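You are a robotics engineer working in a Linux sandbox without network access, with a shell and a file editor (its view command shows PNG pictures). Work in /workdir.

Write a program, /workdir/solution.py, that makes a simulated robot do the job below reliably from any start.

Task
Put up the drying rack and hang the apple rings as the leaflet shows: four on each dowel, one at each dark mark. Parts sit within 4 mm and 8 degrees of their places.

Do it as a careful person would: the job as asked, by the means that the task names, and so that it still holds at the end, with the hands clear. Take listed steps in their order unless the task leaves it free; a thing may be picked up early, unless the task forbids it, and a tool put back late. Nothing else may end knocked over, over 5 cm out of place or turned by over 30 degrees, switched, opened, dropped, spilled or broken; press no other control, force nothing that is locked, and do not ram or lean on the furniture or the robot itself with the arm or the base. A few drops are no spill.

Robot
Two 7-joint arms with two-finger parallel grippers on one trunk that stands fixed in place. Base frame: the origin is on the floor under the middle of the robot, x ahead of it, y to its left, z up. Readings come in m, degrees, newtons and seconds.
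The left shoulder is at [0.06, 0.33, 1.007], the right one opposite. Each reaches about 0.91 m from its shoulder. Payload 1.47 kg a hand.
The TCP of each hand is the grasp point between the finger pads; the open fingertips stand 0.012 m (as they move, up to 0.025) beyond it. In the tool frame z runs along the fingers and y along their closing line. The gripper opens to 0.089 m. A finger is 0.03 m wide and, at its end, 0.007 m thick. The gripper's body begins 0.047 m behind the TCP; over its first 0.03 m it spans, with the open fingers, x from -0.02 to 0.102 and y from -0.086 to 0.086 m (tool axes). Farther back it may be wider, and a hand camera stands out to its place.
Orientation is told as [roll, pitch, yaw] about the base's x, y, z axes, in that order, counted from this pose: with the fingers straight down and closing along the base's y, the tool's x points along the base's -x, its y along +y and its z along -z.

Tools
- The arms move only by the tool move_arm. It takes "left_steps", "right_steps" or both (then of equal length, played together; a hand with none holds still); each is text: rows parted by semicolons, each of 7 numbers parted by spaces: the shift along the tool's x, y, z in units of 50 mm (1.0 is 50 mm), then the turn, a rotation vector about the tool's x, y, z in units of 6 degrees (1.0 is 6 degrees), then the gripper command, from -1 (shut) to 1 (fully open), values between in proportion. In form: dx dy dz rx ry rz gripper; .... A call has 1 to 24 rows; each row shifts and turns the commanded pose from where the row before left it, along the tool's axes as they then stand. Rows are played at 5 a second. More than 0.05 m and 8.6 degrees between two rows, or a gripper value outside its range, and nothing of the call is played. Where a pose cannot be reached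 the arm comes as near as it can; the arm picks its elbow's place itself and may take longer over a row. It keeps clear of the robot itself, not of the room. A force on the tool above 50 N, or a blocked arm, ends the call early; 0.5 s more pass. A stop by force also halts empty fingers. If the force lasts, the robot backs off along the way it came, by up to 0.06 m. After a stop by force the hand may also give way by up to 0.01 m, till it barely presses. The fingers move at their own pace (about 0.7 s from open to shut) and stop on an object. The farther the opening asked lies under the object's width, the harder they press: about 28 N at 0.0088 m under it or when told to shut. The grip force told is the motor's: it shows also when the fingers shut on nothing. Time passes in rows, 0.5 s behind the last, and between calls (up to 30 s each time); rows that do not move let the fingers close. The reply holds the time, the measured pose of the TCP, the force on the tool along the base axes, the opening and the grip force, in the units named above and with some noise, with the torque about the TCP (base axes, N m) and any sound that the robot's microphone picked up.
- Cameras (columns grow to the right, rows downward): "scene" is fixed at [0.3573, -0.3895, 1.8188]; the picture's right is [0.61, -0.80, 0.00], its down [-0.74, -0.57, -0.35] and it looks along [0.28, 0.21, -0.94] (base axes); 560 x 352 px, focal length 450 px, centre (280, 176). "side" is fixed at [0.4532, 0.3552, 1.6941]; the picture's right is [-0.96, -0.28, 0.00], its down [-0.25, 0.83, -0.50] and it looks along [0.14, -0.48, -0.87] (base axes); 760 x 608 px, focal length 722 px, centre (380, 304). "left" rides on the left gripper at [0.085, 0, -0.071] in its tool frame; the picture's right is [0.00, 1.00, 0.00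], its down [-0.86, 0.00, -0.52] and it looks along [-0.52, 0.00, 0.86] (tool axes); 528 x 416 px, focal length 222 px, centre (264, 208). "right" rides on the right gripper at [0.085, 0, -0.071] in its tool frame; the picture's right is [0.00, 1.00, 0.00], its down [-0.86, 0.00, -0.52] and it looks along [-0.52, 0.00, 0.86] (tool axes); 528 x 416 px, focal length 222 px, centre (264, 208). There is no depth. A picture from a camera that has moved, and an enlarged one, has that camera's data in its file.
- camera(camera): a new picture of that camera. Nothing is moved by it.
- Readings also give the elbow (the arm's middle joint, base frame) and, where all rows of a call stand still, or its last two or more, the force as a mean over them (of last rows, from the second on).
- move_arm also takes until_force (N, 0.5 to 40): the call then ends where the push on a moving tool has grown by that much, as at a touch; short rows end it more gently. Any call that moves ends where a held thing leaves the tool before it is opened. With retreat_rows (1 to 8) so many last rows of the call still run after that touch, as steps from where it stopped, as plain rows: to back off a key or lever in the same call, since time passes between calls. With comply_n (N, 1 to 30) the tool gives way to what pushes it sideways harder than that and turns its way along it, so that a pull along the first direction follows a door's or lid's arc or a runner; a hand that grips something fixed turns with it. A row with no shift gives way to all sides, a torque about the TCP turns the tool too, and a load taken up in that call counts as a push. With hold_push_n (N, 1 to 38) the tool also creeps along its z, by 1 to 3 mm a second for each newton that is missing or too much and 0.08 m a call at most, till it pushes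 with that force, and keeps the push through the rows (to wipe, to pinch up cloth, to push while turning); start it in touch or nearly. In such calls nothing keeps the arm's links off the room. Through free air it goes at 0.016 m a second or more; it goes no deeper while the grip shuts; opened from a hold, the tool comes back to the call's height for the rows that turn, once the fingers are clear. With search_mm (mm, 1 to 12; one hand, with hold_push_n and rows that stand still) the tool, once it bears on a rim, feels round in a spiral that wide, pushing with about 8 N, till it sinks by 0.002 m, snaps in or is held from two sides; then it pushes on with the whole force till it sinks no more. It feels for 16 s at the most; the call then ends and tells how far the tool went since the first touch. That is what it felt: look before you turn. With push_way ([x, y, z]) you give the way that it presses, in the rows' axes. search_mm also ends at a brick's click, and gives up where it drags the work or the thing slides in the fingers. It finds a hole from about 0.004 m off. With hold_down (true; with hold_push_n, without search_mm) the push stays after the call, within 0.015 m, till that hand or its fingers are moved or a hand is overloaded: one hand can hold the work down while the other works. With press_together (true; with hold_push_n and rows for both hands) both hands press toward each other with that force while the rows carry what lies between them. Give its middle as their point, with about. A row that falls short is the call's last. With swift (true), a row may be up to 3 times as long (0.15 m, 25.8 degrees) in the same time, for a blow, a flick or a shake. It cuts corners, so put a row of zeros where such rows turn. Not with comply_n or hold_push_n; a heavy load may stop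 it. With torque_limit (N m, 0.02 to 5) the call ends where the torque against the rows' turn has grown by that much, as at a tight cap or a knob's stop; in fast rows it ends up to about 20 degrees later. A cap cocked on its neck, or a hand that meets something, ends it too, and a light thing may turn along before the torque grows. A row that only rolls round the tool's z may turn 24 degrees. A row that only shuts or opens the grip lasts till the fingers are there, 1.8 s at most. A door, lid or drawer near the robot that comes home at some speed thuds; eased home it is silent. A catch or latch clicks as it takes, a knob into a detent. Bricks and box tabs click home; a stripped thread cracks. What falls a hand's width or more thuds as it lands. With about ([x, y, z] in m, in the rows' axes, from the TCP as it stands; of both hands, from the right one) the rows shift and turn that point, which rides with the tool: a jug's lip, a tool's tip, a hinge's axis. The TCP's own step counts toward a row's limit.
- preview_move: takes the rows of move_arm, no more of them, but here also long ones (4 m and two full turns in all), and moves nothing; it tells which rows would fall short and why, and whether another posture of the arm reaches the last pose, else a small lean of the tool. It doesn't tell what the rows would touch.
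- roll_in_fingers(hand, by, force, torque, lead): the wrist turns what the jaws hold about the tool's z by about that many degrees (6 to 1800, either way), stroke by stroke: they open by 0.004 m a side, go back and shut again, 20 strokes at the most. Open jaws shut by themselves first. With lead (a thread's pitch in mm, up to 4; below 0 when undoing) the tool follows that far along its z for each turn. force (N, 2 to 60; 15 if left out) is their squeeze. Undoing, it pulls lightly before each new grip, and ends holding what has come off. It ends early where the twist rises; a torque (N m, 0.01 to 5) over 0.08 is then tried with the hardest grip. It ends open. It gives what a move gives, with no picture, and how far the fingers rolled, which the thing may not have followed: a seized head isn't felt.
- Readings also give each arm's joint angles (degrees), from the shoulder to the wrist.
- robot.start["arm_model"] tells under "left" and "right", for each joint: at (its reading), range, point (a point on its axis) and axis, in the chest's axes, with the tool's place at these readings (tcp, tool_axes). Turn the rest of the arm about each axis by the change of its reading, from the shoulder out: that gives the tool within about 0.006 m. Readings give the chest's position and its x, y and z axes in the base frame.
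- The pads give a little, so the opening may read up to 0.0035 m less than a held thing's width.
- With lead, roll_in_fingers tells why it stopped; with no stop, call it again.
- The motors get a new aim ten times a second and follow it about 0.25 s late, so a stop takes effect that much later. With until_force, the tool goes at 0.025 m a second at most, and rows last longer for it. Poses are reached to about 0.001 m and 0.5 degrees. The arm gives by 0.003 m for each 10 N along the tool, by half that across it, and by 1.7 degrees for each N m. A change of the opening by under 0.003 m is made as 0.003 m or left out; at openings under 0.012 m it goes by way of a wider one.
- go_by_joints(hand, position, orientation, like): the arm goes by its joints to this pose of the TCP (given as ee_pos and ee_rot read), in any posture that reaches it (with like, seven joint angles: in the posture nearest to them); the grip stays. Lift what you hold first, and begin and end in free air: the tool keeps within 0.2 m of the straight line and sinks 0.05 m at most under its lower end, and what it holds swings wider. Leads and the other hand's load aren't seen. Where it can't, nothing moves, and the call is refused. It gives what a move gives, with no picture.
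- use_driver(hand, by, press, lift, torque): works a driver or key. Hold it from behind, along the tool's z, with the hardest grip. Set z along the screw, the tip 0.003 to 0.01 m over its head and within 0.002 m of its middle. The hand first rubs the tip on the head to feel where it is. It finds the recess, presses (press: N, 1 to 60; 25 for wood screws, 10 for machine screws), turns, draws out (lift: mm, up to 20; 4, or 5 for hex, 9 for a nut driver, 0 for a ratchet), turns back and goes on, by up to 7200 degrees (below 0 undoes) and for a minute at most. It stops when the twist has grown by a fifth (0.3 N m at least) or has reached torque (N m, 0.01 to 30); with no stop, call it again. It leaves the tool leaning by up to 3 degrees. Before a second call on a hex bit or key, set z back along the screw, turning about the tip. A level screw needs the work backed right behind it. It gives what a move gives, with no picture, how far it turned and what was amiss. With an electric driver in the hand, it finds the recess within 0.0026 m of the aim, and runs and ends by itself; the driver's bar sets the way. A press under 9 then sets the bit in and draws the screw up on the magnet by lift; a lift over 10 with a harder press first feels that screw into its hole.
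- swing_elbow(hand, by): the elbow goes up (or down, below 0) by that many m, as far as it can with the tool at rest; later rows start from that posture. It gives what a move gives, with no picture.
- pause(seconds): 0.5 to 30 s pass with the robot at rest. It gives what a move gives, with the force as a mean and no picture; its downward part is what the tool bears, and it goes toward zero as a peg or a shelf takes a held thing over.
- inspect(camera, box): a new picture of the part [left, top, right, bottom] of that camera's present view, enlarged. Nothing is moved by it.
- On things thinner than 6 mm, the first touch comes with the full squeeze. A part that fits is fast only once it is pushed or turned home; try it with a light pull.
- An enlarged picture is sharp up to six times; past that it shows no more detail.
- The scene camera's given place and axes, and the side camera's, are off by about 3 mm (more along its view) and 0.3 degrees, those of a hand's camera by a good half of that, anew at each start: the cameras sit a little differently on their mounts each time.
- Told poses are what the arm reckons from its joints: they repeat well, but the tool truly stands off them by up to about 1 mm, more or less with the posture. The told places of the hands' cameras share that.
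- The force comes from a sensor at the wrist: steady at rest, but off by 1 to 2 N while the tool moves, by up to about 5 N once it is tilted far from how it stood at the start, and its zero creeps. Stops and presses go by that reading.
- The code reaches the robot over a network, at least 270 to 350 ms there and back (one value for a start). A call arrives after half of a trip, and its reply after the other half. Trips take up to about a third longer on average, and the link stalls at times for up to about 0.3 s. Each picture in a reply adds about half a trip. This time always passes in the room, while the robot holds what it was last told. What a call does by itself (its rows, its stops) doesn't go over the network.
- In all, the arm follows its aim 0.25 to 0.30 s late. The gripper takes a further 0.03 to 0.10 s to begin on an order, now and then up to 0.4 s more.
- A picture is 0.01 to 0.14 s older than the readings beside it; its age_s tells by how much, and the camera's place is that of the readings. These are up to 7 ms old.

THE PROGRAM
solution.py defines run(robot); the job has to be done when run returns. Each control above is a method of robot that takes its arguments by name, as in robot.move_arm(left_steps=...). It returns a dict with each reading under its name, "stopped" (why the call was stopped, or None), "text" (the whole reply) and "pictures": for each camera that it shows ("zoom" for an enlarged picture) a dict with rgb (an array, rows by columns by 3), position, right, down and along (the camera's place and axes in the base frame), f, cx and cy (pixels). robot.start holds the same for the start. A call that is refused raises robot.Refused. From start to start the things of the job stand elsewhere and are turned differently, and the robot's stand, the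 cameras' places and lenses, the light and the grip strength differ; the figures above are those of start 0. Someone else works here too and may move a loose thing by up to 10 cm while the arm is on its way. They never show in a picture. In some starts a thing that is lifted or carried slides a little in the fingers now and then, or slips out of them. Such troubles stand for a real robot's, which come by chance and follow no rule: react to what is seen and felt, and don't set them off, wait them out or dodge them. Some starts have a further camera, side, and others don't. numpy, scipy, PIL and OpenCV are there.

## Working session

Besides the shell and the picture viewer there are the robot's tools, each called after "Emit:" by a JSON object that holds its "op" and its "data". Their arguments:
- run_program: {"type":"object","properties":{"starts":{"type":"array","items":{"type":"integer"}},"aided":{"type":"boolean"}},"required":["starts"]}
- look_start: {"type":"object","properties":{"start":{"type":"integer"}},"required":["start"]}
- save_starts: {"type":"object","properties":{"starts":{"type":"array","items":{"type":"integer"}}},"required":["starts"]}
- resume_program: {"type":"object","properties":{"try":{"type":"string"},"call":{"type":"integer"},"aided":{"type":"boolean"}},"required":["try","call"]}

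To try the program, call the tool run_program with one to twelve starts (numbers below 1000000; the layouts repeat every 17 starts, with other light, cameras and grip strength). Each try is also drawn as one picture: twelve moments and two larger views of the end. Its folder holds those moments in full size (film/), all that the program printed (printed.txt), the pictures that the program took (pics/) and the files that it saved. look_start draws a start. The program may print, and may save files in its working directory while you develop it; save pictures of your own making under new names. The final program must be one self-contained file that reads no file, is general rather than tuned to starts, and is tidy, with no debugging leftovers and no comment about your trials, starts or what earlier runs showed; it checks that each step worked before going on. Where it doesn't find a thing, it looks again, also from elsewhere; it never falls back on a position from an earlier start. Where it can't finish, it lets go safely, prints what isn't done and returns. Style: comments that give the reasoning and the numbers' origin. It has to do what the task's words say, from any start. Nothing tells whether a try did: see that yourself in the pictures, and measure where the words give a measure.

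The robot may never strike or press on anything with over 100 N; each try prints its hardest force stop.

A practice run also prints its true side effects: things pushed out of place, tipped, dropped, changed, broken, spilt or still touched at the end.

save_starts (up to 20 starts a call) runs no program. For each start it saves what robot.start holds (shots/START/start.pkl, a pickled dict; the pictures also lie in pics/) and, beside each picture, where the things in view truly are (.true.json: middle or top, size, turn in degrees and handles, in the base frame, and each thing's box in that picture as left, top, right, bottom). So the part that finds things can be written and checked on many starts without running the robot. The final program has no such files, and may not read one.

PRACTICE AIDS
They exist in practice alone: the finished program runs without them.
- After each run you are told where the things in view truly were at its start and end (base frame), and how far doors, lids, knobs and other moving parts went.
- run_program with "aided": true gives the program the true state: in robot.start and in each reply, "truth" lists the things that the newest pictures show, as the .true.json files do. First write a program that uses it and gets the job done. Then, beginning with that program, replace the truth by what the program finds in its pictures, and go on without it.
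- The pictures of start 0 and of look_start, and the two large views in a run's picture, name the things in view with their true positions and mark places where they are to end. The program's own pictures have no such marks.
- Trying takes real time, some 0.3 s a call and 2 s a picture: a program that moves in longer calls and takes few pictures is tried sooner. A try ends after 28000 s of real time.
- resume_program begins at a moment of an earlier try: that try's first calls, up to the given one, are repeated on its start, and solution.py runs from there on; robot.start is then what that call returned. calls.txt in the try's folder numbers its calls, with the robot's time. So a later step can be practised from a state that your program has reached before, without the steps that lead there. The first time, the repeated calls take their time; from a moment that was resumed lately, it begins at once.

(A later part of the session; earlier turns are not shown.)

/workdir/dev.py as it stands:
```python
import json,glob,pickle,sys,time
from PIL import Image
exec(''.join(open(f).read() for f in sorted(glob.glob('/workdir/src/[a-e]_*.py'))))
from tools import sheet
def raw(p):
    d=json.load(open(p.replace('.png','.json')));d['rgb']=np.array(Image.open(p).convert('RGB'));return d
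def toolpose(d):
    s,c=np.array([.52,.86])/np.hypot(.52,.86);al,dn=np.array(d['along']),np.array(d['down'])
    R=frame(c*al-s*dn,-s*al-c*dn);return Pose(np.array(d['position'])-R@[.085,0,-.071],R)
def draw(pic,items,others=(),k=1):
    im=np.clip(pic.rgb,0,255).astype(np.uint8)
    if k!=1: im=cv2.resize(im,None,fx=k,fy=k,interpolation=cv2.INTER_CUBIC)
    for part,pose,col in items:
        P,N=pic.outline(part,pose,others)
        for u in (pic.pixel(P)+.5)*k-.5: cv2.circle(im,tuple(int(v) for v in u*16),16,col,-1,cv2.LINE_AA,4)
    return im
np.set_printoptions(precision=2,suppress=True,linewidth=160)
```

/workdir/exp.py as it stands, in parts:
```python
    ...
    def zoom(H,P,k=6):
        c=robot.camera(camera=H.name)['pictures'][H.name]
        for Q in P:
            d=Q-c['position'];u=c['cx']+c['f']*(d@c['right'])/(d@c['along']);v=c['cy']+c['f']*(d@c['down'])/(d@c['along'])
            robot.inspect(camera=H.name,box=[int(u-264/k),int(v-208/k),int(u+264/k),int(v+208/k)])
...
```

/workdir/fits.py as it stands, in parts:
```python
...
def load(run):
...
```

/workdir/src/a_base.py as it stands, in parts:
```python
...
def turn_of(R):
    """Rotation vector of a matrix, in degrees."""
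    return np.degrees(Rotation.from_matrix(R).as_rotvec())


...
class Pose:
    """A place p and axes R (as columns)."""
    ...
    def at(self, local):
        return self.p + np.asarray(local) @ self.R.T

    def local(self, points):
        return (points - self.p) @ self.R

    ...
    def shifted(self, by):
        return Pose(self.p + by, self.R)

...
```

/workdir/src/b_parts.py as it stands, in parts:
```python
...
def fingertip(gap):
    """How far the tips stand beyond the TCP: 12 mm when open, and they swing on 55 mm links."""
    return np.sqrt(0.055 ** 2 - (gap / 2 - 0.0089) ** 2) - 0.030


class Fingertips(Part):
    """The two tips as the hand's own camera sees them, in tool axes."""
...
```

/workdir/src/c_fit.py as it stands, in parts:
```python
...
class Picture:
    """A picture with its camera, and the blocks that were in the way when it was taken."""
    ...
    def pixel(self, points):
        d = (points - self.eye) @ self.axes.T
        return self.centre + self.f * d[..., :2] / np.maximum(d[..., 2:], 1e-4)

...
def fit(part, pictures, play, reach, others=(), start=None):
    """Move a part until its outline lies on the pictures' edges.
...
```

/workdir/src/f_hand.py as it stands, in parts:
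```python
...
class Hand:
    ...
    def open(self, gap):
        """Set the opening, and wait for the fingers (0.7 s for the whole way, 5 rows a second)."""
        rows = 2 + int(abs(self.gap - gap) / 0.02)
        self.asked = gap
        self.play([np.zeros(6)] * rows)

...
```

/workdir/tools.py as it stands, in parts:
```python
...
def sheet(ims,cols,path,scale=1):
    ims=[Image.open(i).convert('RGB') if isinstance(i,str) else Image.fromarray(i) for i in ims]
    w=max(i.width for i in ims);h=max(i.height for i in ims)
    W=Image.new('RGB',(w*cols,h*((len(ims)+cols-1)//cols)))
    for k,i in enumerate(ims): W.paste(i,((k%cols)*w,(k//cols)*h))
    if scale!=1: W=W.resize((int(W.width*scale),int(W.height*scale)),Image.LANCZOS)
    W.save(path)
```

```bash
cd /workdir && cat > t7.py <<'E'
from fits import *
ims=[]
for k,i in ((3,1),(11,1),(0,0),(1,1),(13,0),(15,0)):
    f=sorted(glob.glob('runs/015_start%d/pics/*zoom.png'%k))[i]
    r=raw(f);tp=toolpose(r);tips=Fingertips(tp,.058);pic=Picture(r)
    starts=[tp.shifted(np.array([a,0,b])@pic.axes) for a in(-.003,-.0015,0,.0015,.003) for b in(-.003,0,.003)]
    res=[fit(tips,[pic],[.003]*3+[0]*3,.003,(),s) for s in starts]
    print(k,i,pic.f,sorted({(round(s,2),*np.round(tp.local(p.p)*-1e3,0).tolist()) for p,s,_ in res},reverse=True)[:4])
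    pose=max(res,key=lambda r:r[1])[0]
    pic.rgb=255*(pic.rgb/255)**.6
    im=draw(pic,[(tips,pose,(255,0,0))],k=4)
    for s in(-1,1):
        u=(pic.pixel(pose.at([.015,s*.033,fingertip(.058)-.005]))*4).astype(int);ims.append(cv2.getRectSubPix(im,(220,300),(float(u[0]),float(u[1]))))
sheet(ims,6,'pics/f.png')
E
python t7.py
```

```text
3 1 689.6 [(np.float64(0.98), 0.0, -0.0, 1.0), (np.float64(0.79), 5.0, 2.0, -6.0), (np.float64(0.72), 5.0, -3.0, -6.0)]
11 1 689.6 [(np.float64(0.98), 1.0, 0.0, 0.0), (np.float64(0.89), 6.0, 3.0, -6.0), (np.float64(0.7), 6.0, -2.0, -6.0)]
0 0 689.6 [(np.float64(0.97), 1.0, -1.0, -1.0), (np.float64(0.7), 6.0, 2.0, -8.0)]
1 1 689.6 [(np.float64(0.98), 2.0, 0.0, -5.0), (np.float64(0.72), 8.0, -3.0, -12.0), (np.float64(0.61), -1.0, -2.0, -1.0)]
13 0 689.6 [(np.float64(0.94), -0.0, -1.0, 3.0), (np.float64(0.7), 5.0, 2.0, -4.0), (np.float64(0.61), 5.0, -4.0, -4.0), (np.float64(0.4), 5.0, 2.0, -6.0)]
15 0 689.6 [(np.float64(0.96), -1.0, -1.0, 1.0), (np.float64(0.72), 4.0, 1.0, -5.0), (np.float64(0.69), 4.0, -4.0, -6.0)]
```

View /workdir/pics/f.png

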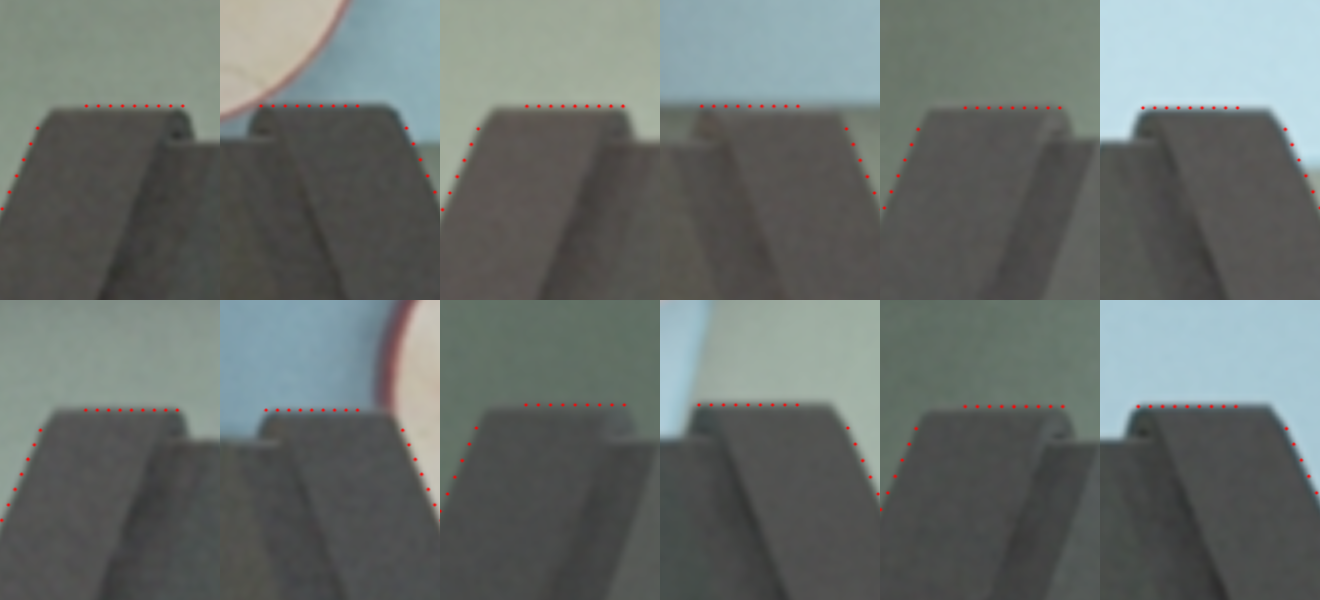

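```bash
cd /workdir && cat > t8.py <<'E'
from dev import *
for k in (0,1,3,11,13,15):
    s=pickle.load(open('shots/%d/start.pkl'%k,'rb'))
    for h in('left','right'):
        P=Pose(s[h+'_ee_pos'],Rotation.from_euler('xyz',s[h+'_ee_rot'],degrees=True).as_matrix()@np.diag([-1.,1,-1]));c=s['pictures'][h]
        print(k,h,P.local(np.array(c['position']))*1e3,turn_of(P.R.T@toolpose(c).R))
E
python t8.py
```

```text
0 left [ 85.68  -0.3  -70.35] [ 0.09  0.04 -0.06]
0 right [ 85.9   0.1 -69.4] [ 0.09  0.06 -0.01]
1 left [ 84.7    0.35 -70.5 ] [0.01 0.04 0.05]
1 right [ 84.58   0.4  -70.15] [0.03 0.12 0.01]
3 left [ 85.7   -0.02 -70.2 ] [-0.04  0.01  0.05]
3 right [ 84.72   0.95 -69.45] [-0.06 -0.06  0.07]
11 left [ 85.22   0.45 -70.55] [-0.12 -0.04 -0.08]
11 right [ 84.28   0.68 -69.85] [-0.09  0.01 -0.08]
13 left [ 85.1  -0.5 -70.5] [-0.04  0.03  0.05]
13 right [ 85.8  -0.3 -69.7] [0.01 0.03 0.06]
15 left [ 84.4   0.3 -70. ] [-0.07  0.01  0.07]
15 right [ 84.3  -0.4 -69.5] [-0.05 -0.03  0.1 ]
```

```bash
cd /workdir && cat > t8.py <<'E'
from fits import *
for run in ('015_start3','015_start11'):
    for e in load(run):
        for p in e['pics']:
            r=raw(p['file']);out=[]
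            for a,R,h,d in p['hands']:
                if np.allclose(h,[.025,.05,.0315]):
                    P=Pose(a+R@[0,0,.0785],R);l=P.local(p['told'])*1e3
                    if abs(l[0]-85)<5: print(e['n'],l,turn_of(P.R.T@toolpose(r).R),end=' | ' if e['n']%2 else '\n')
    print()
E
python t8.py
```

```text
0 [ 84.85  -0.54 -70.3 ] [0.06 0.1  0.07]
1 [ 85.06  -0.41 -70.82] [-0.03 -0.    0.09] | 2 [ 85.06  -0.41 -70.82] [-0.03 -0.    0.09]
3 [ 84.61   0.2  -70.71] [-0.    0.08  0.12] | 4 [ 84.24  -0.59 -70.37] [0.03 0.1  0.07]
5 [ 84.57  -0.01 -69.64] [0.03 0.07 0.12] | 5 [  89.51 -298.1    84.75] [ 3.85  0.27 -5.61] | 6 [ 84.57  -0.01 -69.64] [0.03 0.07 0.12]
6 [  89.51 -298.1    84.75] [ 3.85  0.27 -5.61]
7 [ 84.69  -0.33 -70.43] [0.03 0.1  0.11] | 8 [ 83.93  -0.99 -69.66] [-0.07 -0.1   0.14]
9 [ 84.96  -1.02 -69.91] [0.07 0.03 0.09] | 10 [ 84.96  -1.02 -69.91] [0.07 0.03 0.09]
11 [ 84.61  -1.45 -69.37] [-0.01  0.05  0.07] | 12 [ 83.79  -1.04 -70.06] [-0.04  0.01  0.11]
13 [ 84.7   -0.99 -69.54] [0.   0.06 0.17] | 14 [ 84.7   -0.99 -69.54] [0.   0.06 0.17]
15 [ 84.34  -0.98 -69.74] [-0.02  0.09  0.1 ] | 16 [ 86.    -0.32 -69.49] [-0.03  0.08  0.06]
17 [ 86.06  -0.74 -69.8 ] [-0.02 -0.05  0.12] | 18 [ 84.6   -0.09 -71.14] [ 0.01 -0.04  0.08]

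0 [ 84.52  -0.32 -70.41] [ 0.09  0.07 -0.03]
1 [ 84.8   -0.85 -70.22] [ 0.16  0.02 -0.04] | 2 [ 84.8   -0.85 -70.22] [ 0.16  0.02 -0.04]
3 [ 84.72  -0.61 -70.64] [ 0.19  0.11 -0.05] | 4 [ 85.14  -0.82 -70.22] [ 0.08  0.16 -0.  ]
5 [ 84.72  -0.62 -70.26] [ 0.16 -0.01 -0.05] | 6 [ 84.72  -0.62 -70.26] [ 0.16 -0.01 -0.05]
7 [ 84.97  -0.1  -70.64] [ 0.16  0.08 -0.04] | 8 [ 85.15  -0.59 -69.41] [ 0.15  0.01 -0.03]
9 [ 85.21  -0.81 -69.3 ] [0.08 0.08 0.01] | 10 [ 85.21  -0.81 -69.3 ] [0.08 0.08 0.01]
11 [ 85.04  -0.41 -69.49] [0.13 0.09 0.  ] | 12 [ 84.6   -0.74 -70.1 ] [0.11 0.03 0.04]
13 [ 85.11  -0.5  -69.26] [ 0.07  0.07 -0.03] | 14 [ 85.11  -0.5  -69.26] [ 0.07  0.07 -0.03]
15 [ 85.01  -0.74 -69.57] [ 0.09  0.08 -0.  ] | 16 [ 85.1    0.61 -69.73] [ 0.01  0.18 -0.  ]
17 [ 85.45  -0.71 -69.88] [0.01 0.13 0.  ] | 18 [ 84.56  -0.78 -71.11] [0.15 0.04 0.02]
```

```bash
cd /workdir && cat > t8.py <<'E'
from fits import *
import collections
D=collections.defaultdict(list)
for k in (3,11,13,15):
    for e in load('015_start%d'%k):
        if e['kind']=='Post' and e['play'][1]<.0005 or e['who']=='measure_held_dowel': continue
        p=e['pics'][0];r=raw(p['file'])
        a,R=[(a,R) for a,R,h,d in p['hands'] if np.allclose(h,[.025,.05,.0315])][0]
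        P=Pose(a+R@[0,0,.0785],R);alt=P.at([.085,0,-.0705])-p['told']
        err=e['after'][0]-e['truth']['centre']
        D[k,e['truth']['centre'][1]>-0.1 if e['who']!='take_dowel' else False].append(np.r_[err[:2],(err+alt)[:2]]*1e3)
S=[]
for k,v in D.items(): v=np.array(v);print(k,len(v),v.mean(0),v.std(0));S+=list(v-v.mean(0))
print(np.std(S,0))
E
python t8.py
```

```text
(3, True) 5 [0.38 0.71 0.83 0.49] [0.07 0.32 0.28 0.33]
(3, False) 9 [-0.77  0.73 -0.79 -0.23] [0.87 0.5  0.9  0.62]
(11, True) 9 [-0.79 -0.27 -0.77 -0.9 ] [0.51 0.28 0.74 0.39]
(11, False) 5 [-0.58 -0.43 -1.16 -0.97] [0.76 0.65 0.65 0.66]
(13, True) 8 [-1.11 -0.44 -0.84  0.12] [0.26 0.29 0.46 0.5 ]
(13, False) 5 [-0.73 -0.07 -0.12  0.17] [0.48 0.24 0.48 0.36]
(15, True) 4 [-0.53 -0.32 -1.01 -0.26] [0.26 0.35 0.33 0.17]
(15, False) 10 [-0.46 -0.31 -1.15 -0.08] [0.66 0.59 0.71 0.61]
[0.58 0.44 0.65 0.51]
```

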